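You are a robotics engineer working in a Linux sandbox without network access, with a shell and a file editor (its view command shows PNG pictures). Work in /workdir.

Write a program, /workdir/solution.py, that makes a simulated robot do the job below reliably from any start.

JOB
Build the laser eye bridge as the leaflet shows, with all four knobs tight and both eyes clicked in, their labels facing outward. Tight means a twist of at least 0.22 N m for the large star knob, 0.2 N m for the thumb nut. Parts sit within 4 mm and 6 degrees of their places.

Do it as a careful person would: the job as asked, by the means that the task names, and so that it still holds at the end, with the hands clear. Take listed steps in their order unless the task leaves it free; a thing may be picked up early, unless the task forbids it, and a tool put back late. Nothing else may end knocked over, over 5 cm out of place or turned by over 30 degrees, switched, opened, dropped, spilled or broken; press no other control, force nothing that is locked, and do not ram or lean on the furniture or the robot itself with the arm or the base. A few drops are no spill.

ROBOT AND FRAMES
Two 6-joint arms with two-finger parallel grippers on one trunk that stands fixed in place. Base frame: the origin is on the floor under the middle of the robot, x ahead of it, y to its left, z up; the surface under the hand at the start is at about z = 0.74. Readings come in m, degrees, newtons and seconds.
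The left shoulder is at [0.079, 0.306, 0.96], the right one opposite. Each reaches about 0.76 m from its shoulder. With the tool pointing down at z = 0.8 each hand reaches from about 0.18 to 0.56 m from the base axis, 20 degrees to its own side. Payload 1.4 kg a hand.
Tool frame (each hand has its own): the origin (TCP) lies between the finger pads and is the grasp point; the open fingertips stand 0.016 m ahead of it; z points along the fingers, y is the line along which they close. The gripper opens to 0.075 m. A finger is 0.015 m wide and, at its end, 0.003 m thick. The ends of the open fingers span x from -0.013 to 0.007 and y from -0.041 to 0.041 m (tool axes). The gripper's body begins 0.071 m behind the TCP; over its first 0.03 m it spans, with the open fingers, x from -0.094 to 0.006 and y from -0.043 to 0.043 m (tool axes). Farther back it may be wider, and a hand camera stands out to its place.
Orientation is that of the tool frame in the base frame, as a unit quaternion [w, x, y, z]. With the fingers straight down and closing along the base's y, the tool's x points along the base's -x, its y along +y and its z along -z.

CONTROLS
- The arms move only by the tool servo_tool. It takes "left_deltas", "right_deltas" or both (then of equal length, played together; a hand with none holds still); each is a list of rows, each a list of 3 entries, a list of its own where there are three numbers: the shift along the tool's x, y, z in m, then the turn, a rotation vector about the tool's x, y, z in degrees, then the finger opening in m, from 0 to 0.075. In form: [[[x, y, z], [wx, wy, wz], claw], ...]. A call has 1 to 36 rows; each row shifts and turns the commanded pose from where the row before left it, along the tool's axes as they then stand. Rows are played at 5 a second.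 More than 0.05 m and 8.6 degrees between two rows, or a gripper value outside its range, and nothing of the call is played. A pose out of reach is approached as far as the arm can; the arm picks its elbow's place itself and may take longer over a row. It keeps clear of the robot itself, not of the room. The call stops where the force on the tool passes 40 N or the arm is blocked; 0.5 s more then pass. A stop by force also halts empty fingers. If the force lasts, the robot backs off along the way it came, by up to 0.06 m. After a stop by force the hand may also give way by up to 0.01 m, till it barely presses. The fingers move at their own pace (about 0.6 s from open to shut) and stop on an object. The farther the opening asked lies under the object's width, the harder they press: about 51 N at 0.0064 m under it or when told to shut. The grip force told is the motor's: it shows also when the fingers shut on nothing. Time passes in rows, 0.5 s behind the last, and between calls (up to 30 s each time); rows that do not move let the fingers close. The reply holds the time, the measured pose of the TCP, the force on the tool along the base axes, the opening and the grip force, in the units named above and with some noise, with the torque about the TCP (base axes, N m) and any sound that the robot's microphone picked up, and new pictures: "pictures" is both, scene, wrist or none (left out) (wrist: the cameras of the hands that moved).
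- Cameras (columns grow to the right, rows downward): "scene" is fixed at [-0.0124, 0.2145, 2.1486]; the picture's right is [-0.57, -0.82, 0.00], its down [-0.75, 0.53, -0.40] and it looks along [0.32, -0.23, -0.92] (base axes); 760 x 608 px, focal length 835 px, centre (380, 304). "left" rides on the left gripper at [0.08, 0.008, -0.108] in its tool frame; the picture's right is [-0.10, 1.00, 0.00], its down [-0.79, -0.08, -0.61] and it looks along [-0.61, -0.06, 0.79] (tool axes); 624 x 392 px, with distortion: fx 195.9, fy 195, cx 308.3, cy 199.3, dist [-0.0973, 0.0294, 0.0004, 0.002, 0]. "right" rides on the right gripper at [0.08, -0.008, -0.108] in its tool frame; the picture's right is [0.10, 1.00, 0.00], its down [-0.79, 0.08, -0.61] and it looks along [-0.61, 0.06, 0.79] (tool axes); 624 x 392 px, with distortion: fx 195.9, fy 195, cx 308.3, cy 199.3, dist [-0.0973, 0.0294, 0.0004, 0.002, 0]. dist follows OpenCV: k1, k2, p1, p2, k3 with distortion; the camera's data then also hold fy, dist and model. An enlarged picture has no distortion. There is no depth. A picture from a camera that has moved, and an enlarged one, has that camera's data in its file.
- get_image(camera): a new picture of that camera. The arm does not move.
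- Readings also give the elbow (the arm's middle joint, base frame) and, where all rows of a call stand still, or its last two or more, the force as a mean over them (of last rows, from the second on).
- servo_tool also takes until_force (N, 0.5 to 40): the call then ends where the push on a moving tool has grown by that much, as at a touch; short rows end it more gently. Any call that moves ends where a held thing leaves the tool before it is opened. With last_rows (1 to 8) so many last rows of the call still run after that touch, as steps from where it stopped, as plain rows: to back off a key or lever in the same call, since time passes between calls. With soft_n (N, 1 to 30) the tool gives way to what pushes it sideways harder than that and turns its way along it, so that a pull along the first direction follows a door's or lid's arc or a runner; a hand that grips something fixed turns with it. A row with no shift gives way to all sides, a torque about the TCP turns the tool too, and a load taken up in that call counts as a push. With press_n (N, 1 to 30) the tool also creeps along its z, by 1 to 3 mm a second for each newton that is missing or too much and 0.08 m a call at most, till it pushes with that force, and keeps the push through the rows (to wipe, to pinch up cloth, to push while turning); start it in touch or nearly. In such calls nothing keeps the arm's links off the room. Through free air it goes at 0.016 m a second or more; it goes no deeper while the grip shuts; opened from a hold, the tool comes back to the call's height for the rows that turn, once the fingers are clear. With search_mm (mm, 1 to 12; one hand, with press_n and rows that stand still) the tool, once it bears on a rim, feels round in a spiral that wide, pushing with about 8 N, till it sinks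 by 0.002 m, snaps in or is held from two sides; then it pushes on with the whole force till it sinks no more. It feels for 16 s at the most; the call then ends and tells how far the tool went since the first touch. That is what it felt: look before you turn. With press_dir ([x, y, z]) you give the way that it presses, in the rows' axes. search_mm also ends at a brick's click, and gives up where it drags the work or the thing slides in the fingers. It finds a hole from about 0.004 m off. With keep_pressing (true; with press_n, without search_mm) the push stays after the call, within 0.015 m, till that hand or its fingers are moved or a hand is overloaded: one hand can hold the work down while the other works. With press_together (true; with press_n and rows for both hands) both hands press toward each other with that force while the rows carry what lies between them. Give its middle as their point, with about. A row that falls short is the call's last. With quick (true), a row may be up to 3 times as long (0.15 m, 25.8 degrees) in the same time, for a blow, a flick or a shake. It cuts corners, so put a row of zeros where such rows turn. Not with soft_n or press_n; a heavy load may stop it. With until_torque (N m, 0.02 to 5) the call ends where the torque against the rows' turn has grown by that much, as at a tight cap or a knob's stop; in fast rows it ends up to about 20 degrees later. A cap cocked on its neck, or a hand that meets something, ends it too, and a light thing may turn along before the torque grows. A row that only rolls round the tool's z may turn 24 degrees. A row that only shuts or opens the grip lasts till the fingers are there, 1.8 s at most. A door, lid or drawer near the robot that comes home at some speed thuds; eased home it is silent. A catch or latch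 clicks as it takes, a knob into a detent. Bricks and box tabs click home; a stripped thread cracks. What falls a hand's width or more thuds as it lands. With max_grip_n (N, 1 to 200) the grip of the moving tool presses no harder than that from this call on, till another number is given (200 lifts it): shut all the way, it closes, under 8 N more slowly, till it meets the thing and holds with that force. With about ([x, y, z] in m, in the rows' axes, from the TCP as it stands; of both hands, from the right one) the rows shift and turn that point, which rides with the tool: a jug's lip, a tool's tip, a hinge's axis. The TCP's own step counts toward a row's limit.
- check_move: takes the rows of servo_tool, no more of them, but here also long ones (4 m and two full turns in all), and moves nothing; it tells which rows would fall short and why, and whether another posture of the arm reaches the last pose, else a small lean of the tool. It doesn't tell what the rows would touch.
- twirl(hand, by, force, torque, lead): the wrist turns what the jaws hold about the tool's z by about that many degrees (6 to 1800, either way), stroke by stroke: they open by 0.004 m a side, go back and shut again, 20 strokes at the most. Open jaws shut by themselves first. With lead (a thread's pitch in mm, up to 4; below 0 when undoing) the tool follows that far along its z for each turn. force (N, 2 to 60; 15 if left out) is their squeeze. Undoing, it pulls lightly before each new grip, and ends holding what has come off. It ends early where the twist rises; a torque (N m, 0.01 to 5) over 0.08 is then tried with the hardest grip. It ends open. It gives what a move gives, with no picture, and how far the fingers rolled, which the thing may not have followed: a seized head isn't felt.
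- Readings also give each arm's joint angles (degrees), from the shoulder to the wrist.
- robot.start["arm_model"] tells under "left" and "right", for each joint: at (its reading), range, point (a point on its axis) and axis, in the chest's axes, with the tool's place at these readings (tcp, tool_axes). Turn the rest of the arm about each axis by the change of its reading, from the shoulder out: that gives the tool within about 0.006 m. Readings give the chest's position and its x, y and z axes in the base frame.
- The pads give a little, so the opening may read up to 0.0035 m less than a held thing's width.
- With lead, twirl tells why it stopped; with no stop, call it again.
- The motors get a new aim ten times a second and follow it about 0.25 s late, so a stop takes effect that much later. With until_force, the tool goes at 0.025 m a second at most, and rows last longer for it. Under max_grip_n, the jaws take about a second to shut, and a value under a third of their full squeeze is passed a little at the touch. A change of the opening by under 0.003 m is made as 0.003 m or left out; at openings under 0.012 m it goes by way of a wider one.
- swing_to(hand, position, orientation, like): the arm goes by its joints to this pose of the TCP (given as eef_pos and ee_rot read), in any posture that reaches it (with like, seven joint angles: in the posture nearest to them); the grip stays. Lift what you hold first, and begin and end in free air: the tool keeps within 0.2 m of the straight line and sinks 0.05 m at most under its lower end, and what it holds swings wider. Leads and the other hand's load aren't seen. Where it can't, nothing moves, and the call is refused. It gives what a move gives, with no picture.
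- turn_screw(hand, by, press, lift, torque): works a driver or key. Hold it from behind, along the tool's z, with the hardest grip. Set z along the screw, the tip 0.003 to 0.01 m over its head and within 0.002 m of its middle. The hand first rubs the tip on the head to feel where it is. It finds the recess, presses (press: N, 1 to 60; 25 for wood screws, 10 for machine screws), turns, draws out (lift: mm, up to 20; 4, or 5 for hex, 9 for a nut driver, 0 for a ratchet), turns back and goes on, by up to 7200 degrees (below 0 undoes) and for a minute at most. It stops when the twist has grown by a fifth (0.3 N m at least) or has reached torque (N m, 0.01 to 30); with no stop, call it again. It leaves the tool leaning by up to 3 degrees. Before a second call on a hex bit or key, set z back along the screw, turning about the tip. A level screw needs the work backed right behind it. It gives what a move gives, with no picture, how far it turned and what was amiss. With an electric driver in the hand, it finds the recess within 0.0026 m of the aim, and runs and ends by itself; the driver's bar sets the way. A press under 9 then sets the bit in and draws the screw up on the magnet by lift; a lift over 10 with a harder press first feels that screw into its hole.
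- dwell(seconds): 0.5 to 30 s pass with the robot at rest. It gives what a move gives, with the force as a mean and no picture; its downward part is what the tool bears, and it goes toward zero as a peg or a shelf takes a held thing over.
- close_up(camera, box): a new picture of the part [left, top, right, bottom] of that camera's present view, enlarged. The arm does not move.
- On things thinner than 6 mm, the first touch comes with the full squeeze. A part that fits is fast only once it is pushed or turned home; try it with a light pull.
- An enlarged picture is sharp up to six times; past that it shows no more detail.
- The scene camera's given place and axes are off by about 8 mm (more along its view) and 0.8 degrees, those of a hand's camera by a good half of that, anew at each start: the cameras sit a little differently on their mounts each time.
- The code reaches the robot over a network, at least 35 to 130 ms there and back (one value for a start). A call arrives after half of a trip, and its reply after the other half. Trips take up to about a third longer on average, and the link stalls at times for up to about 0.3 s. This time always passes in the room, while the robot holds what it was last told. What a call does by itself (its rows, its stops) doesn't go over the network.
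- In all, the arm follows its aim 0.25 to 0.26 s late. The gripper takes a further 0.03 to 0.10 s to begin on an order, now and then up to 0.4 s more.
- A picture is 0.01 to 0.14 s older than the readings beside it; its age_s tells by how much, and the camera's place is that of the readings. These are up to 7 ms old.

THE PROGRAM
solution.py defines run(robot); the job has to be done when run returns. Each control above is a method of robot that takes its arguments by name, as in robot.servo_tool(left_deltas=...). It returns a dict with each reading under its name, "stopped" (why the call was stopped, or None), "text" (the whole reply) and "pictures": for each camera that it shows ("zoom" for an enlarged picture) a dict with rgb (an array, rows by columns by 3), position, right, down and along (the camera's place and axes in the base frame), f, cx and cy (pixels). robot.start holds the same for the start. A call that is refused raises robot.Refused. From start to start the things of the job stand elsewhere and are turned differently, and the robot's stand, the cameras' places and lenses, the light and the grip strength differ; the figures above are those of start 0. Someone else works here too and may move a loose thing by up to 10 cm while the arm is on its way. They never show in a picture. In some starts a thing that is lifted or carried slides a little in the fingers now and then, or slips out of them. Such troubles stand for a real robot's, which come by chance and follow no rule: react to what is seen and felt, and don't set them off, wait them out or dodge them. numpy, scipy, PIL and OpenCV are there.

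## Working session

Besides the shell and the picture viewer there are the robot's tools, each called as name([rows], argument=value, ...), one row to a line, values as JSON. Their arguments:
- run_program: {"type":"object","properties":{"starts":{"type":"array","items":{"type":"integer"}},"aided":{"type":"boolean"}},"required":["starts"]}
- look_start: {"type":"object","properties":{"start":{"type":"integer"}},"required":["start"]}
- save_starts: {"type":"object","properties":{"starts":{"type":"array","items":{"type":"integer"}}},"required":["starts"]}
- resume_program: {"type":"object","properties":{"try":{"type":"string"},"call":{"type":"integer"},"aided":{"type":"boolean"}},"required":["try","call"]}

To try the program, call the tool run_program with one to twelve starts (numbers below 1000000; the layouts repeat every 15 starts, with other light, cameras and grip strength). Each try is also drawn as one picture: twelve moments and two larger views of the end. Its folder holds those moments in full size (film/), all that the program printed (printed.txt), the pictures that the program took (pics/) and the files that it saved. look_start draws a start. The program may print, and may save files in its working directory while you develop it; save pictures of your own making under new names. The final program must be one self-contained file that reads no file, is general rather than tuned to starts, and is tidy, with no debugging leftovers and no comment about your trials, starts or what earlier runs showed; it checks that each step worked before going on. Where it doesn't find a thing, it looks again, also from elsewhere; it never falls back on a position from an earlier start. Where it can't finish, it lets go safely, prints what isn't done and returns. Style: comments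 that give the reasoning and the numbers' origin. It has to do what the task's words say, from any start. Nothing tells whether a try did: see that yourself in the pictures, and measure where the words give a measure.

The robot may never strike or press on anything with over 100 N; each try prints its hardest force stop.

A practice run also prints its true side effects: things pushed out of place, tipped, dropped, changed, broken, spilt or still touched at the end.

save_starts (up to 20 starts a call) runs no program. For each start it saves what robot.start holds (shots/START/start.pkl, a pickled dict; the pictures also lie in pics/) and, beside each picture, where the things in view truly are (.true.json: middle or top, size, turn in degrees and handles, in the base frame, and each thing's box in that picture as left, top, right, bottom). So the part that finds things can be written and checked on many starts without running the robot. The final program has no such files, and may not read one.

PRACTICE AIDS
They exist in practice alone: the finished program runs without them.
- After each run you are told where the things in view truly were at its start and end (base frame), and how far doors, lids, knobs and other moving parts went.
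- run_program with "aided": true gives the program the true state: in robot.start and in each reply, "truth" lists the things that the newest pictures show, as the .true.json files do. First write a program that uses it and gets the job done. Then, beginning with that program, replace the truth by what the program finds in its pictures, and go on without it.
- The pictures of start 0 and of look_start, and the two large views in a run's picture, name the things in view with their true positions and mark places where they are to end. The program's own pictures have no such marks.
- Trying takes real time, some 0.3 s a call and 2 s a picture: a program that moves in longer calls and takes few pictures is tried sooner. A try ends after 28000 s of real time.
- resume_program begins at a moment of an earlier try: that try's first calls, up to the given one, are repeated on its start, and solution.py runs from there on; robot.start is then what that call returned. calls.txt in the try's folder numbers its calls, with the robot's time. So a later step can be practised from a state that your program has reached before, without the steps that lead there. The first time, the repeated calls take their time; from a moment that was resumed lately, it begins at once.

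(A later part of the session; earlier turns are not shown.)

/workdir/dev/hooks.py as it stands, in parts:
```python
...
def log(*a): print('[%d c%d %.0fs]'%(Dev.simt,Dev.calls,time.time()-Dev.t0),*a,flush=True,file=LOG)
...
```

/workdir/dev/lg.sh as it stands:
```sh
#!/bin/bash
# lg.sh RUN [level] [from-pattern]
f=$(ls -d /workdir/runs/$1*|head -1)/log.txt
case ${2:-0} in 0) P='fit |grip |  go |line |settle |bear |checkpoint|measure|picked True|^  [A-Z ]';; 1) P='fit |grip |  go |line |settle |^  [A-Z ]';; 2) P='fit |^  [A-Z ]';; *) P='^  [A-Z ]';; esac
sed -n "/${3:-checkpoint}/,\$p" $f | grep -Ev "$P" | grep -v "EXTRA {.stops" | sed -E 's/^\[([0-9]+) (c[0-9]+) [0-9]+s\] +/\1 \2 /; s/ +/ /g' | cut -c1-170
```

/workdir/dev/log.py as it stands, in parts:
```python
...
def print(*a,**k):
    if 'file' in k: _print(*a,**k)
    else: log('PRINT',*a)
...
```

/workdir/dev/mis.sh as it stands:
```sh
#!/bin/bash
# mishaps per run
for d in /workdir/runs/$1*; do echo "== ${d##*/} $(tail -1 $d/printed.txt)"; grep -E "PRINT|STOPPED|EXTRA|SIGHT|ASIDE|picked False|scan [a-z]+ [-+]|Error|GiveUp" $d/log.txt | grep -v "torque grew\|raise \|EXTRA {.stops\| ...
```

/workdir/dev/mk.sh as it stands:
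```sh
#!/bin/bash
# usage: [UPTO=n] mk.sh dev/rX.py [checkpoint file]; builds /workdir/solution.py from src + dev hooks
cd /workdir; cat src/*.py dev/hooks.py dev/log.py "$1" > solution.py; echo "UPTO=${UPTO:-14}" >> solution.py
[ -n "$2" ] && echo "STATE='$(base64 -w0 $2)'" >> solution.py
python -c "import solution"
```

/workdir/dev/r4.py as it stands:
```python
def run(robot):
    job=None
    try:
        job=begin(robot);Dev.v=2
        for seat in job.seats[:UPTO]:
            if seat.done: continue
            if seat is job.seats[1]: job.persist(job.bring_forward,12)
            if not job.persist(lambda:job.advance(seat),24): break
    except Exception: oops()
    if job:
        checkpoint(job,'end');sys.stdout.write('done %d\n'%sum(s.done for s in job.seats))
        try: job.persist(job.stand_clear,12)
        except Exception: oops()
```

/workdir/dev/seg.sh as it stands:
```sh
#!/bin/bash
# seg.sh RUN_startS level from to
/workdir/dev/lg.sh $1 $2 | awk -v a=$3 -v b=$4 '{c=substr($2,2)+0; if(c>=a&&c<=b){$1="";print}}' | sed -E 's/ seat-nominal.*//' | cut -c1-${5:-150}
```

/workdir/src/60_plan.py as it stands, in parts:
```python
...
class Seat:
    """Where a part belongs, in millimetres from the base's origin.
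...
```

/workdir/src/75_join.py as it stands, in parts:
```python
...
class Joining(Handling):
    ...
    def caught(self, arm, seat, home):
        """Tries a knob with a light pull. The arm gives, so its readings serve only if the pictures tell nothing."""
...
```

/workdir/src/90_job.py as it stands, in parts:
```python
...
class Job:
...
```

resume_program(try="054_start107", call=759)

```text
start 107: the program ran to its end; ended at 1993 s after 389 calls; force stops 0; side effects: none; picture: runs/067_start107/film.png
truly, at the start (base frame, m): cross bar middle [0.675, -0.198, 0.754], turned 86.0 degrees; bridge post middle [0.63, 0.32, 0.823], turned -90.0 degrees; height spacer middle [0.357, 0.082, 0.749], turned -174.0 degrees; sensor hanger middle [0.536, -0.247, 0.769], turned -32.0 degrees; bridge post middle [0.63, 0.26, 0.823], turned -90.0 degrees; height spacer middle [0.604, 0.416, 0.749], turned 30.0 degrees; sensor hanger middle [0.564, -0.13, 0.769], turned 123.0 degrees; reflector strip middle [0.389, -0.473, 0.748], turned 136.0 degrees; large star knob middle [0.486, 0.276, 0.753], turned -149.0 degrees; thumb nut middle [0.432, 0.082, 0.753], turned 0.0 degrees; laser eye middle [0.237, -0.171, 0.748], turned 25.0 degrees; large star knob middle [0.535, 0.358, 0.753], turned -169.0 degrees; thumb nut middle [0.562, 0.231, 0.753], turned 74.0 degrees; laser eye middle [0.356, -0.147, 0.748], turned 157.0 degrees
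truly, at the end (base frame, m): cross bar middle [0.505, -0.001, 0.893], turned 90.0 degrees; bridge post middle [0.505, -0.125, 0.827], turned -91.0 degrees; height spacer middle [0.505, -0.125, 0.87], turned 146.0 degrees; sensor hanger middle [0.494, -0.045, 0.87], turned -90.0 degrees; bridge post middle [0.505, 0.125, 0.827], turned -91.0 degrees; height spacer middle [0.504, 0.124, 0.87], turned 19.0 degrees; sensor hanger middle [0.494, 0.045, 0.87], turned -90.0 degrees; reflector strip middle [0.483, 0.0, 0.756], turned -90.0 degrees; large star knob middle [0.505, 0.125, 0.908], turned -179.0 degrees; thumb nut middle [0.505, 0.044, 0.912], turned 3.0 degrees; laser eye middle [0.237, -0.171, 0.748], turned 25.0 degrees; large star knob middle [0.505, -0.125, 0.908], turned 112.0 degrees; thumb nut middle [0.506, -0.046, 0.912], turned 55.0 degrees; laser eye middle [0.356, -0.147, 0.748], turned 157.0 degrees; leaflet middle [0.839, 0.109, 0.873], turned -86.0 degrees
seat done True
seat done True
```

```bash
cd /workdir
cat > dev/margins.py <<'E'
import glob,re,collections,numpy as np,sys
R=collections.defaultdict(list)
for f in sorted(sum((glob.glob('runs/%s_*/log.txt'%a) for a in sys.argv[1:]),[])):
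    scr=0
    for l in open(f):
        if 'SCREW' in l: scr=1
        m=re.search(r'gauge ([a-z ]+) (\S+) \[',l)
        if m:
            k=m[1]+('' if m[1] not in('star knob','thumb nut') else ' end' if scr==2 else ' start')
            R['gauge '+k].append(np.nan if m[2]=='None' else float(m[2]));scr=2 if scr==1 else scr if m[2]=='None' else 0
        m=re.search(r'fit ([a-z ]+) q ([\d.]+)',l)
        if m: R['q '+m[1]].append(float(m[2]))
        m=re.search(r'PRINT (.*)',l)
        if m: R['msg '+m[1][:90]].append(0)
for k,v in sorted(R.items()): print(k,len(v),*([] if k[0]=='m' else ['None',np.isnan(v).sum(),np.nanpercentile(v,[0,2,10,50,90,98,100]).round(2)]))
E
python dev/margins.py '05[4-7]' 063; dev/mk.sh dev/r4.py
```

```text
gauge cross bar 28 None 1 [-0.3  -0.3  -0.2   0.    0.34  0.55  0.6 ]
gauge hanger 54 None 0 [-1.7  -0.6  -0.2   0.3   0.57  0.7   0.9 ]
gauge laser eye 108 None 1 [-1.8 -1.6  0.   0.7  1.7  1.8  4.5]
gauge post 54 None 0 [-0.8  -0.5  -0.4  -0.2  -0.1   0.09  0.1 ]
gauge reflector strip 28 None 0 [0.5  0.55 0.6  0.9  1.33 2.12 2.5 ]
gauge spacer 54 None 0 [-0.7  -0.69 -0.4   0.    0.2   0.39  0.5 ]
gauge star knob end 54 None 0 [-0.2  -0.2  -0.1   0.25  0.77  0.9   0.9 ]
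gauge star knob start 108 None 0 [6.2  6.33 6.77 7.4  8.   8.19 8.7 ]
gauge thumb nut end 55 None 1 [0.   0.51 0.7  1.1  1.4  1.49 2.  ]
gauge thumb nut start 118 None 10 [ 6.7   7.21  7.7   8.4   8.83  9.97 11.6 ]
msg Step not done, as a pose is out of reach; trying again. 2
msg Step not done, as the cross bar cannot be made out in the hand; trying again. 8
msg Step not done, as the cross bar has slid in the fingers; trying again. 1
msg Step not done, as the cross bar is out of reach; trying again. 2
msg Step not done, as the hanger has slid in the fingers; trying again. 4
msg Step not done, as the laser eye has slid in the fingers; trying again. 2
msg Step not done, as the left hand did not get there (it fell short of its aim); trying again 2
msg Step not done, as the left hand did not get there (stopped in row 3 (left hand): the held  1
msg Step not done, as the left hand did not get there (stopped in row 7 (left hand): the force 1
msg Step not done, as the post has slid in the fingers; trying again. 1
msg Step not done, as the reflector strip does not sit in its place; trying again. 1
msg Step not done, as the reflector strip has slid in the fingers; trying again. 1
msg Step not done, as the reflector strip is the wrong way round; trying again. 1
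msg Step not done, as the right hand did not get there (stopped in row 6 (right hand): the hel 2
msg Step not done, as the right hand did not get there (stopped in row 7 (right hand): the hel 2
msg Step not done, as the spacer has slid in the fingers; trying again. 1
msg Step not done, as the thumb nut cannot be made out in the hand; trying again. 7
msg Step not done, as the thumb nut does not sit in its place; trying again. 1
msg Step not done, as the thumb nut has slid in the fingers; trying again. 1
q cross bar 514 None 0 [0.   0.   0.17 0.78 0.92 0.97 1.  ]
q hanger 888 None 0 [0.   0.35 0.7  0.86 0.95 0.97 1.  ]
q laser eye 1328 None 0 [0.   0.41 0.64 0.9  0.98 0.99 1.  ]
q post 534 None 0 [0.   0.86 0.95 1.06 1.15 1.19 1.25]
q reflector strip 526 None 0 [0.   0.62 0.92 1.   1.   1.   1.  ]
q seat 2339 None 0 [0.   0.55 0.64 0.8  0.96 1.   1.  ]
q spacer 526 None 0 [0.   0.8  0.93 0.99 1.   1.   1.  ]
q star knob 1190 None 0 [0.   0.33 0.5  0.86 0.99 1.   1.  ]
q thumb nut 1389 None 0 [0.   0.08 0.46 0.8  0.97 0.99 1.  ]
```

run_program(starts=[153,154,155,156,157,158,159,160,161,162,163,164])

```text
start 153: the program ran to its end; ended at 2268 s after 1288 calls; force stops 0; side effects: none; picture: runs/068_start153/film.png
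truly, at the start (base frame, m): cross bar middle [0.628, -0.046, 0.754], turned 86.0 degrees; bridge post middle [0.63, 0.37, 0.823], turned -90.0 degrees; height spacer middle [0.396, 0.048, 0.749], turned 169.0 degrees; sensor hanger middle [0.735, -0.189, 0.769], turned 142.0 degrees; bridge post middle [0.63, 0.31, 0.823], turned -90.0 degrees; height spacer middle [0.531, 0.45, 0.749], turned -49.0 degrees; sensor hanger middle [0.421, -0.384, 0.769], turned 2.0 degrees; reflector strip middle [0.52, -0.203, 0.748], turned 162.0 degrees; large star knob middle [0.438, 0.19, 0.753], turned 134.0 degrees; thumb nut middle [0.373, 0.35, 0.753], turned -90.0 degrees; laser eye middle [0.622, -0.456, 0.748], turned -18.0 degrees; large star knob middle [0.607, 0.185, 0.753], turned 132.0 degrees; thumb nut middle [0.372, 0.395, 0.753], turned 167.0 degrees; laser eye middle [0.516, -0.415, 0.748], turned 144.0 degrees
truly, at the end (base frame, m): cross bar middle [0.505, 0.049, 0.893], turned 90.0 degrees; bridge post middle [0.505, -0.075, 0.827], turned -91.0 degrees; height spacer middle [0.505, -0.074, 0.87], turned 135.0 degrees; sensor hanger middle [0.494, 0.094, 0.87], turned -90.0 degrees; bridge post middle [0.505, 0.175, 0.827], turned -91.0 degrees; height spacer middle [0.505, 0.174, 0.87], turned -93.0 degrees; sensor hanger middle [0.494, 0.005, 0.87], turned -90.0 degrees; reflector strip middle [0.483, 0.05, 0.756], turned -90.0 degrees; large star knob middle [0.505, -0.075, 0.908], turned 103.0 degrees; thumb nut middle [0.505, 0.004, 0.912], turned -63.0 degrees; laser eye middle [0.482, 0.094, 0.87], turned -90.0 degrees; large star knob middle [0.505, 0.175, 0.908], turned 129.0 degrees; thumb nut middle [0.505, 0.094, 0.912], turned -177.0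 degrees; laser eye middle [0.482, 0.005, 0.87], turned -90.0 degrees
done 14

start 154: the program ran to its end; ended at 2249 s after 1262 calls; force stops 0; side effects: none; picture: runs/068_start154/film.png
truly, at the start (base frame, m): cross bar middle [0.616, -0.102, 0.754], turned 83.0 degrees; bridge post middle [0.63, 0.32, 0.823], turned -90.0 degrees; height spacer middle [0.563, 0.277, 0.749], turned 45.0 degrees; sensor hanger middle [0.419, -0.14, 0.769], turned -75.0 degrees; bridge post middle [0.63, 0.26, 0.823], turned -90.0 degrees; height spacer middle [0.564, 0.164, 0.749], turned 34.0 degrees; sensor hanger middle [0.432, -0.324, 0.769], turned -168.0 degrees; reflector strip middle [0.328, -0.421, 0.748], turned -14.0 degrees; large star knob middle [0.339, 0.06, 0.753], turned -18.0 degrees; thumb nut middle [0.471, 0.47, 0.753], turned -156.0 degrees; laser eye middle [0.582, -0.392, 0.748], turned -98.0 degrees; large star knob middle [0.567, 0.081, 0.753], turned 12.0 degrees; thumb nut middle [0.398, 0.384, 0.753], turned 160.0 degrees; laser eye middle [0.704, -0.262, 0.748], turned 173.0 degrees
truly, at the end (base frame, m): cross bar middle [0.505, -0.001, 0.893], turned 90.0 degrees; bridge post middle [0.505, -0.125, 0.827], turned -91.0 degrees; height spacer middle [0.505, -0.126, 0.87], turned 6.0 degrees; sensor hanger middle [0.493, 0.045, 0.87], turned -90.0 degrees; bridge post middle [0.505, 0.125, 0.827], turned -92.0 degrees; height spacer middle [0.505, 0.124, 0.87], turned -1.0 degrees; sensor hanger middle [0.493, -0.046, 0.87], turned -90.0 degrees; reflector strip middle [0.482, 0.0, 0.756], turned 90.0 degrees; large star knob middle [0.505, -0.125, 0.908], turned -72.0 degrees; thumb nut middle [0.505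, -0.046, 0.912], turned 174.0 degrees; laser eye middle [0.482, -0.046, 0.87], turned -89.0 degrees; large star knob middle [0.505, 0.125, 0.908], turned 11.0 degrees; thumb nut middle [0.505, 0.044, 0.912], turned 168.0 degrees; laser eye middle [0.482, 0.045, 0.87], turned -90.0 degrees
done 14

start 155: the program ran to its end; ended at 2367 s after 1438 calls; force stops 0; side effects: none; picture: runs/068_start155/film.png
truly, at the start (base frame, m): cross bar middle [0.619, -0.218, 0.754], turned -67.0 degrees; bridge post middle [0.63, 0.42, 0.823], turned -90.0 degrees; height spacer middle [0.574, 0.131, 0.749], turned -69.0 degrees; sensor hanger middle [0.583, -0.406, 0.769], turned -148.0 degrees; bridge post middle [0.63, 0.36, 0.823], turned -90.0 degrees; height spacer middle [0.276, 0.366, 0.749], turned 129.0 degrees; sensor hanger middle [0.262, 0.053, 0.769], turned 70.0 degrees; reflector strip middle [0.436, -0.24, 0.748], turned 176.0 degrees; large star knob middle [0.583, 0.275, 0.753], turned 101.0 degrees; thumb nut middle [0.624, 0.223, 0.753], turned 16.0 degrees; laser eye middle [0.342, -0.061, 0.748], turned 79.0 degrees; large star knob middle [0.418, 0.556, 0.753], turned -55.0 degrees; thumb nut middle [0.555, 0.34, 0.753], turned -128.0 degrees; laser eye middle [0.395, -0.173, 0.748], turned -107.0 degrees
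truly, at the end (base frame, m): cross bar middle [0.505, 0.1, 0.893], turned -90.0 degrees; bridge post middle [0.505, 0.225, 0.827], turned -90.0 degrees; sensor hanger middle [0.494, 0.055, 0.87], turned -90.0 degrees; bridge post middle [0.505, -0.025, 0.827], turned -91.0 degrees; height spacer middle [0.505, 0.225, 0.87], turned -10.0 degrees; sensor hanger middle [0.493, 0.145, 0.87], turned -90.0 degrees; reflector strip middle [0.483, 0.1, 0.756], turned 90.0 degrees; large star knob middle [0.505, -0.025, 0.908], turned 106.0 degrees; thumb nut middle [0.505, 0.145, 0.912], turned 7.0 degrees; laser eye middle [0.482, 0.055, 0.87], turned -89.0 degrees; large star knob middle [0.505, 0.225, 0.908], turned -96.0 degrees; thumb nut middle [0.505, 0.055, 0.912], turned 176.0 degrees; laser eye middle [0.482, 0.145, 0.87], turned -90.0 degrees
done 14

start 156: the program ran to its end; ended at 2392 s after 1425 calls; force stops 0; side effects: none; picture: runs/068_start156/film.png
truly, at the start (base frame, m): cross bar middle [0.619, -0.233, 0.754], turned -87.0 degrees; bridge post middle [0.63, 0.27, 0.823], turned -90.0 degrees; height spacer middle [0.408, -0.043, 0.749], turned 44.0 degrees; sensor hanger middle [0.756, -0.32, 0.769], turned -125.0 degrees; bridge post middle [0.63, 0.21, 0.823], turned -90.0 degrees; height spacer middle [0.672, 0.084, 0.749], turned 17.0 degrees; sensor hanger middle [0.362, -0.464, 0.769], turned -42.0 degrees; reflector strip middle [0.675, -0.447, 0.748], turned -81.0 degrees; large star knob middle [0.436, 0.423, 0.753], turned 68.0 degrees; thumb nut middle [0.283, 0.147, 0.753], turned 177.0 degrees; laser eye middle [0.47, -0.495, 0.748], turned 70.0 degrees; large star knob middle [0.597, 0.076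, 0.753], turned 16.0 degrees; thumb nut middle [0.551, 0.28, 0.753], turned -154.0 degrees; laser eye middle [0.545, -0.31, 0.748], turned -12.0 degrees
truly, at the end (base frame, m): cross bar middle [0.505, -0.051, 0.893], turned -90.0 degrees; bridge post middle [0.505, -0.175, 0.827], turned -91.0 degrees; height spacer middle [0.505, -0.176, 0.87], turned 10.0 degrees; sensor hanger middle [0.494, -0.005, 0.87], turned -90.0 degrees; bridge post middle [0.505, 0.075, 0.827], turned -91.0 degrees; height spacer middle [0.505, 0.074, 0.87], turned 4.0 degrees; sensor hanger middle [0.494, -0.095, 0.87], turned -90.0 degrees; reflector strip middle [0.483, -0.05, 0.756], turned 90.0 degrees; large star knob middle [0.505, -0.175, 0.908], turned -71.0 degrees; thumb nut middle [0.505, -0.096, 0.912], turned 112.0 degrees; laser eye middle [0.482, -0.095, 0.87], turned -90.0 degrees; large star knob middle [0.505, 0.075, 0.908], turned 44.0 degrees; thumb nut middle [0.505, -0.006, 0.912], turned 176.0 degrees; laser eye middle [0.482, -0.005, 0.87], turned -90.0 degrees
done 14

start 157: the program ran to its end; ended at 2351 s after 1370 calls; force stops 0; side effects: none; picture: runs/068_start157/film.png
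truly, at the start (base frame, m): cross bar middle [0.626, -0.08, 0.754], turned 75.0 degrees; bridge post middle [0.63, 0.27, 0.823], turned -90.0 degrees; height spacer middle [0.552, 0.299, 0.749], turned -128.0 degrees; sensor hanger middle [0.442, -0.122, 0.769], turned -86.0 degrees; bridge post middle [0.63, 0.21, 0.823], turned -90.0 degrees; height spacer middle [0.343, 0.282, 0.749], turned -56.0 degrees; sensor hanger middle [0.602, -0.322, 0.769], turned -30.0 degrees; reflector strip middle [0.338, -0.34, 0.748], turned 55.0 degrees; large star knob middle [0.419, 0.047, 0.753], turned 86.0 degrees; thumb nut middle [0.627, 0.343, 0.753], turned -20.0 degrees; laser eye middle [0.371, -0.228, 0.748], turned 122.0 degrees; large star knob middle [0.421, 0.218, 0.753], turned 2.0 degrees; thumb nut middle [0.476, 0.34, 0.753], turned 88.0 degrees; laser eye middle [0.534, -0.424, 0.748], turned 47.0 degrees
truly, at the end (base frame, m): cross bar middle [0.506, -0.05, 0.893], turned 90.0 degrees; bridge post middle [0.505, -0.175, 0.827], turned -91.0 degrees; height spacer middle [0.505, 0.075, 0.87], turned -155.0 degrees; sensor hanger middle [0.494, -0.094, 0.87], turned -90.0 degrees; bridge post middle [0.505, 0.075, 0.827], turned -91.0 degrees; height spacer middle [0.506, -0.176, 0.87], turned -90.0 degrees; sensor hanger middle [0.494, -0.005, 0.87], turned -90.0 degrees; reflector strip middle [0.482, -0.05, 0.756], turned -90.0 degrees; large star knob middle [0.505, -0.175, 0.908], turned 98.0 degrees; thumb nut middle [0.506, -0.095, 0.912], turned -14.0 degrees; laser eye middle [0.483, -0.094, 0.87], turned -90.0 degrees; large star knob middle [0.505, 0.075, 0.908], turned 60.0 degrees; thumb nut middle [0.505, -0.005, 0.912], turned -3.0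 degrees; laser eye middle [0.482, -0.005, 0.87], turned -90.0 degrees
done 14

start 158: the program ran to its end; ended at 2471 s after 1443 calls; force stops 0; side effects: none; picture: runs/068_start158/film.png
truly, at the start (base frame, m): cross bar middle [0.345, 0.086, 0.754], turned -84.0 degrees; bridge post middle [0.63, 0.42, 0.823], turned -90.0 degrees; height spacer middle [0.564, 0.223, 0.749], turned 147.0 degrees; sensor hanger middle [0.489, -0.425, 0.769], turned -51.0 degrees; bridge post middle [0.63, 0.36, 0.823], turned -90.0 degrees; height spacer middle [0.679, 0.275, 0.749], turned 72.0 degrees; sensor hanger middle [0.455, -0.103, 0.769], turned -22.0 degrees; reflector strip middle [0.443, -0.286, 0.748], turned 69.0 degrees; large star knob middle [0.426, 0.11, 0.753], turned -17.0 degrees; thumb nut middle [0.525, 0.43, 0.753], turned -111.0 degrees; laser eye middle [0.762, -0.323, 0.748], turned -75.0 degrees; large star knob middle [0.579, 0.173, 0.753], turned 83.0 degrees; thumb nut middle [0.741, 0.272, 0.753], turned 42.0 degrees; laser eye middle [0.556, -0.092, 0.748], turned -113.0 degrees
truly, at the end (base frame, m): cross bar middle [0.505, 0.099, 0.893], turned -90.0 degrees; bridge post middle [0.505, 0.225, 0.827], turned -91.0 degrees; height spacer middle [0.505, 0.224, 0.87], turned 144.0 degrees; sensor hanger middle [0.493, 0.145, 0.87], turned -90.0 degrees; bridge post middle [0.505, -0.025, 0.827], turned 179.0 degrees; height spacer middle [0.505, -0.026, 0.87], turned 31.0 degrees; sensor hanger middle [0.493, 0.054, 0.87], turned -90.0 degrees; reflector strip middle [0.483, 0.1, 0.756], turned 90.0 degrees; large star knob middle [0.505, -0.025, 0.908], turned -1.0 degrees; thumb nut middle [0.505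, 0.054, 0.912], turned 174.0 degrees; laser eye middle [0.482, 0.145, 0.87], turned -90.0 degrees; large star knob middle [0.505, 0.225, 0.908], turned 131.0 degrees; thumb nut middle [0.505, 0.144, 0.912], turned -2.0 degrees; laser eye middle [0.482, 0.055, 0.87], turned -90.0 degrees
done 14

start 159: the program ran to its end; ended at 2418 s after 1385 calls; force stops 0; side effects: none; picture: runs/068_start159/film.png
truly, at the start (base frame, m): cross bar middle [0.662, -0.242, 0.754], turned 3.0 degrees; bridge post middle [0.63, 0.42, 0.823], turned -90.0 degrees; height spacer middle [0.599, 0.532, 0.749], turned 154.0 degrees; sensor hanger middle [0.422, -0.265, 0.769], turned -178.0 degrees; bridge post middle [0.63, 0.36, 0.823], turned -90.0 degrees; height spacer middle [0.251, 0.452, 0.749], turned 88.0 degrees; sensor hanger middle [0.585, -0.342, 0.769], turned 93.0 degrees; reflector strip middle [0.405, -0.138, 0.748], turned 153.0 degrees; large star knob middle [0.594, 0.244, 0.753], turned 141.0 degrees; thumb nut middle [0.382, 0.141, 0.753], turned 107.0 degrees; laser eye middle [0.562, -0.103, 0.748], turned -9.0 degrees; large star knob middle [0.566, 0.144, 0.753], turned -147.0 degrees; thumb nut middle [0.442, 0.299, 0.753], turned -46.0 degrees; laser eye middle [0.405, 0.016, 0.748], turned -127.0 degrees
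truly, at the end (base frame, m): cross bar middle [0.505, 0.1, 0.893], turned 90.0 degrees; bridge post middle [0.505, 0.225, 0.827], turned -91.0 degrees; sensor hanger middle [0.494, 0.056, 0.87], turned -90.0 degrees; bridge post middle [0.505, -0.025, 0.827], turned 179.0 degrees; height spacer middle [0.504, 0.225, 0.87], turned -76.0 degrees; sensor hanger middle [0.493, 0.145, 0.87], turned -90.0 degrees; reflector strip middle [0.483, 0.1, 0.756], turned 90.0 degrees; large star knob middle [0.505, 0.225, 0.908], turned 140.0 degrees; thumb nut middle [0.505, 0.145, 0.912], turned -159.0 degrees; laser eye middle [0.482, 0.145, 0.87], turned -90.0 degrees; large star knob middle [0.505, -0.025, 0.908], turned 174.0 degrees; thumb nut middle [0.505, 0.055, 0.912], turned -11.0 degrees; laser eye middle [0.482, 0.056, 0.87], turned -90.0 degrees
done 14

start 160: the program ran to its end; ended at 2343 s after 1412 calls; force stops 0; side effects: none; picture: runs/068_start160/film.png
truly, at the start (base frame, m): cross bar middle [0.698, -0.297, 0.754], turned -106.0 degrees; bridge post middle [0.63, 0.42, 0.823], turned -90.0 degrees; height spacer middle [0.545, 0.503, 0.749], turned -38.0 degrees; sensor hanger middle [0.416, 0.013, 0.769], turned 172.0 degrees; bridge post middle [0.63, 0.36, 0.823], turned -90.0 degrees; height spacer middle [0.597, 0.114, 0.749], turned 66.0 degrees; sensor hanger middle [0.477, -0.179, 0.769], turned -65.0 degrees; reflector strip middle [0.559, -0.338, 0.748], turned 56.0 degrees; large star knob middle [0.474, 0.361, 0.753], turned -66.0 degrees; thumb nut middle [0.357, 0.172, 0.753], turned -75.0 degrees; laser eye middle [0.38, -0.106, 0.748], turned -136.0 degrees; large star knob middle [0.66, 0.498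, 0.753], turned 24.0 degrees; thumb nut middle [0.595, 0.215, 0.753], turned -179.0 degrees; laser eye middle [0.227, -0.124, 0.748], turned -179.0 degrees
truly, at the end (base frame, m): cross bar middle [0.506, 0.1, 0.893], turned -90.0 degrees; bridge post middle [0.505, 0.225, 0.827], turned -92.0 degrees; height spacer middle [0.506, -0.025, 0.87], turned -103.0 degrees; sensor hanger middle [0.494, 0.145, 0.87], turned -90.0 degrees; bridge post middle [0.505, -0.025, 0.827], turned 179.0 degrees; height spacer middle [0.505, 0.224, 0.87], turned 84.0 degrees; sensor hanger middle [0.494, 0.056, 0.87], turned -90.0 degrees; reflector strip middle [0.483, 0.1, 0.756], turned 90.0 degrees; large star knob middle [0.505, -0.025, 0.908], turned -76.0 degrees; thumb nut middle [0.506, 0.055, 0.912], turned -109.0 degrees; laser eye middle [0.483, 0.145, 0.87], turned -90.0 degrees; large star knob middle [0.505, 0.225, 0.908], turned 3.0 degrees; thumb nut middle [0.506, 0.145, 0.912], turned -171.0 degrees; laser eye middle [0.483, 0.056, 0.87], turned -91.0 degrees
done 14

start 161: the program ran to its end; ended at 2493 s after 1512 calls; force stops 0; side effects: none; picture: runs/068_start161/film.png
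truly, at the start (base frame, m): cross bar middle [0.662, -0.182, 0.754], turned -81.0 degrees; bridge post middle [0.63, 0.27, 0.823], turned -90.0 degrees; height spacer middle [0.562, 0.029, 0.749], turned 51.0 degrees; sensor hanger middle [0.571, -0.185, 0.769], turned 23.0 degrees; bridge post middle [0.63, 0.21, 0.823], turned -90.0 degrees; height spacer middle [0.418, 0.07, 0.749], turned -70.0 degrees; sensor hanger middle [0.517, -0.393, 0.769], turned 111.0 degrees; reflector strip middle [0.406, -0.328, 0.748], turned -33.0 degrees; large star knob middle [0.598, 0.103, 0.753], turned -12.0 degrees; thumb nut middle [0.459, 0.302, 0.753], turned 159.0 degrees; laser eye middle [0.406, -0.083, 0.748], turned -105.0 degrees; large star knob middle [0.66, 0.107, 0.753], turned 33.0 degrees; thumb nut middle [0.351, 0.088, 0.753], turned -41.0 degrees; laser eye middle [0.54, -0.278, 0.748], turned 123.0 degrees
truly, at the end (base frame, m): cross bar middle [0.505, -0.051, 0.893], turned -90.0 degrees; bridge post middle [0.505, -0.175, 0.827], turned -91.0 degrees; height spacer middle [0.505, 0.074, 0.87], turned 68.0 degrees; sensor hanger middle [0.494, -0.005, 0.87], turned -90.0 degrees; bridge post middle [0.505, 0.075, 0.827], turned -91.0 degrees; height spacer middle [0.505, -0.175, 0.87], turned -100.0 degrees; sensor hanger middle [0.494, -0.097, 0.87], turned -90.0 degrees; reflector strip middle [0.483, -0.05, 0.756], turned 90.0 degrees; large star knob middle [0.505, -0.175, 0.908], turned 168.0 degrees; thumb nut middle [0.505, -0.006, 0.912], turned 175.0 degrees; laser eye middle [0.482, -0.097, 0.87], turned -90.0 degrees; large star knob middle [0.505, 0.075, 0.908], turned 48.0 degrees; thumb nut middle [0.505, -0.096, 0.912], turned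 -68.0 degrees; laser eye middle [0.482, -0.005, 0.87], turned -90.0 degrees
done 14

start 162: the program ran to its end; ended at 2308 s after 1333 calls; force stops 0; side effects: none; picture: runs/068_start162/film.png
truly, at the start (base frame, m): cross bar middle [0.651, -0.1, 0.754], turned -88.0 degrees; bridge post middle [0.63, 0.42, 0.823], turned -90.0 degrees; height spacer middle [0.485, 0.391, 0.749], turned -124.0 degrees; sensor hanger middle [0.478, -0.082, 0.769], turned -64.0 degrees; bridge post middle [0.63, 0.36, 0.823], turned -90.0 degrees; height spacer middle [0.461, 0.556, 0.749], turned 80.0 degrees; sensor hanger middle [0.38, -0.042, 0.769], turned 68.0 degrees; reflector strip middle [0.428, -0.408, 0.748], turned -2.0 degrees; large star knob middle [0.422, 0.172, 0.753], turned 52.0 degrees; thumb nut middle [0.346, 0.298, 0.753], turned 131.0 degrees; laser eye middle [0.378, 0.049, 0.748], turned -42.0 degrees; large star knob middle [0.559, 0.234, 0.753], turned -39.0 degrees; thumb nut middle [0.639, 0.227, 0.753], turned -53.0 degrees; laser eye middle [0.605, 0.133, 0.748], turned -82.0 degrees
truly, at the end (base frame, m): cross bar middle [0.504, 0.099, 0.893], turned -90.0 degrees; bridge post middle [0.505, 0.225, 0.827], turned -91.0 degrees; height spacer middle [0.505, 0.225, 0.87], turned -159.0 degrees; sensor hanger middle [0.493, 0.144, 0.87], turned -90.0 degrees; bridge post middle [0.505, -0.025, 0.827], turned 179.0 degrees; height spacer middle [0.505, -0.025, 0.87], turned -4.0 degrees; sensor hanger middle [0.493, 0.053, 0.87], turned -90.0 degrees; reflector strip middle [0.483, 0.1, 0.756], turned -90.0 degrees; large star knob middle [0.505, -0.025, 0.908], turned 56.0 degrees; thumb nut middle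 [0.504, 0.144, 0.912], turned -174.0 degrees; laser eye middle [0.481, 0.053, 0.87], turned -90.0 degrees; large star knob middle [0.505, 0.225, 0.908], turned -39.0 degrees; thumb nut middle [0.504, 0.054, 0.912], turned -71.0 degrees; laser eye middle [0.481, 0.144, 0.87], turned -90.0 degrees
done 14

start 163: the program ran to its end; ended at 2367 s after 1310 calls; force stops 0; side effects: none; picture: runs/068_start163/film.png
truly, at the start (base frame, m): cross bar middle [0.634, -0.228, 0.754], turned -89.0 degrees; bridge post middle [0.63, 0.32, 0.823], turned -90.0 degrees; height spacer middle [0.601, 0.162, 0.749], turned -167.0 degrees; sensor hanger middle [0.497, -0.222, 0.769], turned 19.0 degrees; bridge post middle [0.63, 0.26, 0.823], turned -90.0 degrees; height spacer middle [0.433, 0.337, 0.749], turned -29.0 degrees; sensor hanger middle [0.261, -0.061, 0.769], turned 78.0 degrees; reflector strip middle [0.625, -0.472, 0.748], turned -82.0 degrees; large star knob middle [0.395, 0.028, 0.753], turned -26.0 degrees; thumb nut middle [0.512, 0.171, 0.753], turned -177.0 degrees; laser eye middle [0.536, -0.344, 0.748], turned 106.0 degrees; large star knob middle [0.597, 0.036, 0.753], turned 136.0 degrees; thumb nut middle [0.36, 0.122, 0.753], turned 29.0 degrees; laser eye middle [0.346, -0.286, 0.748], turned -85.0 degrees
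truly, at the end (base frame, m): cross bar middle [0.505, 0.0, 0.893], turned -90.0 degrees; bridge post middle [0.505, -0.125, 0.827], turned -91.0 degrees; height spacer middle [0.505, -0.124, 0.87], turned 169.0 degrees; sensor hanger middle [0.494, -0.045, 0.87], turned -90.0 degrees; bridge post middle [0.505, 0.125, 0.827], turned -91.0 degrees; height spacer middle [0.505, 0.125, 0.87], turned -103.0 degrees; sensor hanger middle [0.493, 0.046, 0.87], turned -90.0 degrees; reflector strip middle [0.483, 0.0, 0.756], turned 90.0 degrees; large star knob middle [0.505, -0.125, 0.908], turned -73.0 degrees; thumb nut middle [0.505, 0.045, 0.912], turned -124.0 degrees; laser eye middle [0.482, 0.045, 0.87], turned -91.0 degrees; large star knob middle [0.505, 0.125, 0.908], turned 170.0 degrees; thumb nut middle [0.505, -0.045, 0.912], turned 8.0 degrees; laser eye middle [0.482, -0.045, 0.87], turned -89.0 degrees
done 14

start 164: the program ran to its end; ended at 2462 s after 1428 calls; force stops 0; side effects: none; picture: runs/068_start164/film.png
truly, at the start (base frame, m): cross bar middle [0.66, -0.146, 0.754], turned 75.0 degrees; bridge post middle [0.63, 0.22, 0.823], turned -90.0 degrees; height spacer middle [0.379, -0.112, 0.749], turned 121.0 degrees; sensor hanger middle [0.411, -0.263, 0.769], turned -25.0 degrees; bridge post middle [0.63, 0.16, 0.823], turned -90.0 degrees; height spacer middle [0.586, 0.073, 0.749], turned 58.0 degrees; sensor hanger middle [0.396, -0.353, 0.769], turned -38.0 degrees; reflector strip middle [0.709, -0.538, 0.748], turned -50.0 degrees; large star knob middle [0.355, 0.193, 0.753], turned -133.0 degrees; thumb nut middle [0.563, -0.03, 0.753], turned -134.0 degrees; laser eye middle [0.371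, -0.174, 0.748], turned -95.0 degrees; large star knob middle [0.285, -0.041, 0.753], turned 89.0 degrees; thumb nut middle [0.561, 0.27, 0.753], turned 133.0 degrees; laser eye middle [0.455, -0.554, 0.748], turned 95.0 degrees
truly, at the end (base frame, m): cross bar middle [0.506, -0.099, 0.893], turned 90.0 degrees; bridge post middle [0.505, -0.225, 0.827], turned -91.0 degrees; height spacer middle [0.505, -0.226, 0.87], turned 59.0 degrees; sensor hanger middle [0.494, -0.055, 0.87], turned -90.0 degrees; bridge post middle [0.505, 0.025, 0.827], turned -91.0 degrees; height spacer middle [0.505, 0.025, 0.87], turned 112.0 degrees; sensor hanger middle [0.494, -0.145, 0.87], turned -90.0 degrees; reflector strip middle [0.482, -0.1, 0.756], turned 90.0 degrees; large star knob middle [0.505, 0.025, 0.908], turned -64.0 degrees; thumb nut middle [0.506, -0.144, 0.912], turned -140.0 degrees; laser eye middle [0.483, -0.145, 0.87], turned -90.0 degrees; large star knob middle [0.505, -0.225, 0.908], turned -20.0 degrees; thumb nut middle [0.506, -0.054, 0.912], turned 116.0 degrees; laser eye middle [0.483, -0.055, 0.87], turned -90.0 degrees
done 14
```

```bash
cd /workdir; python dev/margins.py 068; dev/mis.sh 068 | cut -c1-170 | head -60
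```

```text
gauge cross bar 12 None 0 [-0.3  -0.28 -0.2  -0.1   0.29  0.61  0.7 ]
gauge hanger 24 None 0 [-0.8  -0.62 -0.2   0.1   0.37  0.6   0.6 ]
gauge laser eye 49 None 1 [-2.4  -2.02 -0.6   0.75  1.7   2.23  4.2 ]
gauge post 24 None 0 [-1.3  -0.93 -0.4  -0.2   0.    0.11  0.2 ]
gauge reflector strip 12 None 0 [-0.1   0.05  0.61  0.75  0.99  1.16  1.2 ]
gauge spacer 24 None 0 [-2.3  -1.47 -0.37  0.    0.1   0.57  0.8 ]
gauge star knob end 24 None 0 [-0.3  -0.25 -0.07  0.2   0.57  0.85  0.9 ]
gauge star knob start 24 None 0 [6.7  6.75 7.   7.4  7.9  8.01 8.1 ]
gauge thumb nut end 27 None 2 [0.4  0.5  0.74 1.2  1.36 1.96 2.1 ]
gauge thumb nut start 25 None 1 [1.5  4.26 7.76 8.55 8.8  9.05 9.1 ]
msg Step not done, as the right hand did not get there (stopped in row 4 (right hand): the hel 2
msg Step not done, as the right hand did not get there (stopped in row 6 (right hand): the hel 2
msg Step not done, as the thumb nut is not tight yet; trying again. 1
q cross bar 187 None 0 [0.11 0.21 0.25 0.81 0.91 0.95 0.98]
q hanger 408 None 0 [0.   0.28 0.66 0.88 0.95 0.98 1.  ]
q laser eye 620 None 0 [0.04 0.45 0.63 0.9  0.98 1.   1.  ]
q post 239 None 0 [0.83 0.87 0.96 1.08 1.16 1.2  1.23]
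q reflector strip 166 None 0 [0.   0.23 0.87 1.   1.   1.   1.  ]
q seat 1005 None 0 [0.   0.56 0.66 0.8  0.96 1.   1.  ]
q spacer 235 None 0 [0.   0.89 0.95 0.99 1.   1.   1.  ]
q star knob 504 None 0 [0.   0.36 0.5  0.88 0.99 1.   1.  ]
q thumb nut 475 None 0 [0.   0.4  0.5  0.85 0.98 0.99 1.  ]
== 068_start153 done 14
c1183 EXTRA {'heard': 'snap'} x2
== 068_start154 done 14
c75 scan scene +leaflet [855. 8. 808.] up[-0. -0. 1.] +reflector strip [ 327. -421. 748.] up[-0. 0. 1.] +spacer [561. 278. 750.] up[-0. 0. 1.] +thumb 
c1154 EXTRA {'heard': 'snap'} x2
== 068_start155 done 14
c81 SIGHT reflector strip False [0.00 0.00 0.00 | 0.00 0.00 0.00] pic 0
c85 scan scene +reflector strip [ 342. -276. 749.] up[-0. 0. 1.]
c1250 the thumb nut is not tight yet
c1350 EXTRA {'heard': 'snap'}
c1366 SIGHT laser eye True [4.84 4.11 0.45 | 0.26 -0.89 0.51] pic 493
c1431 EXTRA {'heard': 'snap'}
== 068_start156 done 14
c75 scan scene +leaflet [857. -49. 808.] up[ 0. -0. 1.] +reflector strip [ 673. -454. 750.] up[-0. 0. 1.] +spacer [671. 77. 749.] up[ 0. -0. 1.] +thum
c1340 EXTRA {'heard': 'snap'} x2
== 068_start157 done 14
c75 scan scene +leaflet [821. 30. 809.] up[-0. -0. 1.] +reflector strip [ 322. -339. 748.] up[-0. 0. 1.] +spacer [537. 301. 750.] up[-0. 0. 1.] +thumb
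c1266 EXTRA {'heard': 'snap'} x2
== 068_start158 done 14
c76 scan scene +leaflet [832. 22. 808.] up[-0. -0. 1.] +reflector strip [ 449. -282. 748.] up[ 0. -0. 1.] +spacer [677. 283. 749.] up[0. 0. 1.] +thumb
c760 SIGHT hanger False [0.00 0.00 0.00 | 0.00 0.00 0.00] pic 0
c765 scan scene +hanger [ 389. -206. 759.] up[-0. -0. 1.]
c1347 EXTRA {'heard': 'snap'} x2
== 068_start159 done 14
c78 scan scene +leaflet [848. 83. 809.] up[ 0. -0. 1.] +spacer [601. 537. 749.] up[0. 0. 1.] +spacer [253. 455. 749.] up[0. 0. 1.] +thumb nut [444. 30
c131 scan right +reflector strip [ 416. -138. 749.] up[ 0. -0. 1.]
c133 SIGHT reflector strip True [-8.05 4.26 -0.29 | 0.16 0.09 -0.02] pic 5
c175 scan scene -laser eye [ 362. -114. 766.] -laser eye [ 449. -154. 765.] +laser eye [564. -99. 750.] up[ 0. -1. -0.] +laser eye [408. 19. 749.] up[
c1294 EXTRA {'heard': 'snap'} x2
== 068_start160 done 14
c676 SIGHT hanger False [0.00 0.00 0.00 | 0.00 0.00 0.00] pic 0
c681 scan scene +hanger [ 534. -232. 759.] up[0. 0. 1.]
c1320 EXTRA {'heard': 'snap'} x2
== 068_start161 done 14
c77 scan scene +leaflet [ 855. -101. 808.] up[-0. -0. 1.] +reflector strip [ 406. -327. 748.] up[-0. 0. 1.] +thumb nut [457. 304. 756.] up[-0. -0. 1.]
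c287 STOPPED servo_tool stopped in row 4 (right hand): the held thing left the tool
c288 the right hand did not get there (stopped in row 4 (right hand): the held thing left the tool
c296 scan scene +cross bar [ 672. -187. 748.] up[ 0. -0. 1.]
c378 scan scene -star knob [658. 109. 757.] +star knob [639. 46. 757.] up[ 0. -0. 1.]
c1345 STOPPED servo_tool stopped in row 6 (right hand): the held thing left the tool
c1346 the right hand did not get there (stopped in row 6 (right hand): the held thing left the tool
c1361 scan left +laser eye [331. 78. 764.] up[ 0. -0. 1.]
c1407 EXTRA {'heard': 'snap'} x2
== 068_start162 done 14
c271 SIGHT spacer False [0.00 0.00 0.00 | 0.00 0.00 0.00] pic 0
c275 scan scene +spacer [438. 436. 749.] up[-0. -0. 1.]
c744 STOPPED servo_tool stopped in row 6 (right hand): the held thing left the tool
c745 the right hand did not get there (stopped in row 6 (right hand): the held thing left the tool
c762 scan left +hanger [ 492. -176. 762.] up[-1. -0. -0.2]
c1211 EXTRA {'heard': 'snap'}
c1222 SIGHT laser eye False [0.00 0.00 0.00 | 0.00 0.00 0.00] pic 0
c1231 scan left +laser eye [602. 122. 750.] up[ 0. 1. -0.]
c1326 EXTRA {'heard': 'snap'}
== 068_start163 done 14
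c75 scan scene +leaflet [ 785. -113. 808.] up[-0. -0. 1.] +reflector strip [ 619. -470. 748.] up[-0. 0. 1.] +spacer [593. 164. 749.] up[0. 0. 1.] +spa
c1207 EXTRA {'heard': 'snap'} x2
== 068_start164 done 14
c75 scan scene +leaflet [841. -90. 808.] up[ 0. -0. 1.] +reflector strip [ 709. -534. 748.] up[0. 0. 1.] +spacer [584. 77. 749.] up[0. 0. 1.] +thumb n
c1248 EXTRA {'heard': 'snap'}
c1269 ASIDE laser eye
```

```bash
cd /workdir && dev/seg.sh 068_start164 1 1250 1345 170 | head -50; dev/seg.sh 068_start155 2 1235 1262 150 | grep -v "   line\|settle" | head -30
```

```text
 c1251 votes laser eye [-1. 0. -1. 0.] 0.18/0.40 -0.18/0.40 pic 557
 c1253 gauge laser eye 0.8 [0.39 0.66 1.25 | 0.20 -0.88 0.24]
 c1253 === checkpoint 1253 laser eye
 c1254 scan scene
 c1258 votes laser eye [ 1. -1. 0. 0.] 1.26/0.15 -0.00/0.40 0.00/0.40 1.26/0.15 pic 569
 c1258 === checkpoint 1258 laser eye
 c1259 scan scene
 c1259 PICK laser eye [ 456.15 -552.29 748.96] right cost 13.2 tilt 9 open 58 pinch [0. 4.5 7. ]
 c1269 picked True moved [0.08 -0.25 0.32 | 0.19 0.15 0.14] in hand pinch [0.08 1.29 5.17]
 c1269 === checkpoint 1269 laser eye held
 c1269 ASIDE laser eye
 c1284 === checkpoint 1284 laser eye
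 c1287 scan scene
 c1291 scan scene
 c1295 scan right +laser eye [ 329. -122. 749.] up[ 0. -1. -0.]
 c1297 votes laser eye [-1. 1. 0. 0.] -0.12/0.40 1.34/0.15 0.12/0.40 1.34/0.15 pic 579
 c1297 === checkpoint 1297 laser eye
 c1298 scan scene
 c1298 PICK laser eye [ 328.68 -120.87 748.29] left cost 10.8 tilt 49 open 70 pinch [ 0. 4.5 25. ]
 c1312 picked True moved [-0.75 -0.37 1.51 | -0.61 0.64 -0.30] in hand pinch [ 0.05 5.09 30.15]
 c1312 === checkpoint 1312 laser eye held
 c1312 PUT laser eye (330.0 80.0 740.0 | -40.0 0.0 0.0)
 c1323 put True [6.22 -4.16 0.50 | -0.02 0.52 -1.18]
 c1323 === checkpoint 1323 laser eye
 c1324 scan scene
 c1324 PICK laser eye [336.44 75.85 765.5 ] right cost 1.4 tilt 35 open 58 pinch [-0. -4.5 43. ]
 c1335 picked True moved [3.04 2.21 -0.62 | -0.13 -0.25 -0.31] in hand pinch [-0.04 -3.24 43.13]
 c1335 === checkpoint 1335 laser eye held
 c1336 STOPPED servo_tool stopped in row 4 (right hand): the held thing left the tool; the commanded pose is now the measured one
 c1337 PRINT Step not done, as the right hand did not get there (stopped in row 4 (right hand): the held thing left the tool; the commanded pose is now the measured o
 c1338 === checkpoint 1338 laser eye
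 c1338 === checkpoint 1338 laser eye
 c1341 scan scene
 c1345 scan scene +laser eye [387. 12. 760.] up[-1. 0. -0.]
 c1235 grip 36.2 -> 36.7 0.2 moved [0.04 -0.20 -0.02 | -0.01 -0.03 -0.01]
 c1237 grip 21.2 -> 24.8 26.4 moved [0.30 -0.23 0.19 | -0.08 -0.09 0.01]
 c1238 bear 0.0 err [0.14 2.76 -0.61 | 0.30 0.77 1.23] F [-5.6, -2.5, 0.8] tw 0.29 w 24.0
 c1239 grip 0.0 -> 24.0 54.2 moved [-0.02 0.09 0.29 | 0.04 -0.11 -0.10]
 c1240 bear 0.0 err [1.16 0.19 -0.31 | 0.08 0.44 1.04] F [-4.6, -1.6, -0.2] tw 0.47 w 24.0
 c1241 bear 0.0 err [1.08 0.20 -0.37 | 0.05 0.34 0.92] F [-5.3, -2.6, -0.6] tw 0.52 w 24.0
 c1243 grip 36.2 -> 36.0 0.1 moved [0.00 0.00 0.00 | 0.00 0.00 0.00]
 c1245 gauge thumb nut None [-0.26 -0.64 0.98 | -0.00 -0.00 -142.75]
 c1246 line err [-1.09 -0.21 -3.51 | -0.06 0.62 0.04] F [-2.8, -0.1, -0.5] sag [-0.09 0.33 -0.09 -0.11 -0.24 -0.1 ]
 c1248 grip 75.0 -> 75.0 0.0 moved [-1.01 -0.03 -0.46 | 0.40 0.13 -0.07]
 c1248 go left [-28. 32. 73. 74. 0. 47.] err [ 0.05 0.4 0.09 0.01 -0.12 0.11] 5s
 c1250 gauge thumb nut 2.1 [0.41 -0.01 1.40 | 0.40 -0.39 -139.09]
 c1250 PRINT Step not done, as the thumb nut is not tight yet; trying again.
 c1251 === checkpoint 1251 thumb nut
 c1251 SCREW thumb nut left tilt 45 stroke 120
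 c1252 grip 36.2 -> 36.0 0.0 moved [-0.09 -0.12 -0.63 | -0.01 -0.01 -0.01]
 c1253 go left [-29. 33. 72. 59. -41. -65.] err [ 0.05 -0.02 0.22 -0.06 0.13 -0.02] 6s
 c1255 gauge thumb nut 1.5 [0.24 1.02 1.17 | 0.79 0.35 -139.10]
 c1256 line err [0.31 0.41 3.01 | -0.03 -0.20 0.06] F [1.8, -1.8, 1.1] sag [-0.07 0.18 -0.16 0.06 -0.24 -0.06]
 c1260 grip 21.2 -> 23.9 20.6 moved [-0.45 -0.67 -0.18 | -0.12 0.07 0.00]
 c1261 STOPPED servo_tool stopped in row 2 (left hand): the torque grew by the amount asked; the commanded pose is now the measured one
 c1262 bear 2.5 err [-2.84 -10.61 -1.28 | -1.04 -0.77 118.92] F [-0.1, 0.5, 0.5] tw -0.01 w 23.9 stopped in row 2 (left hand): the torque grew by the 
```

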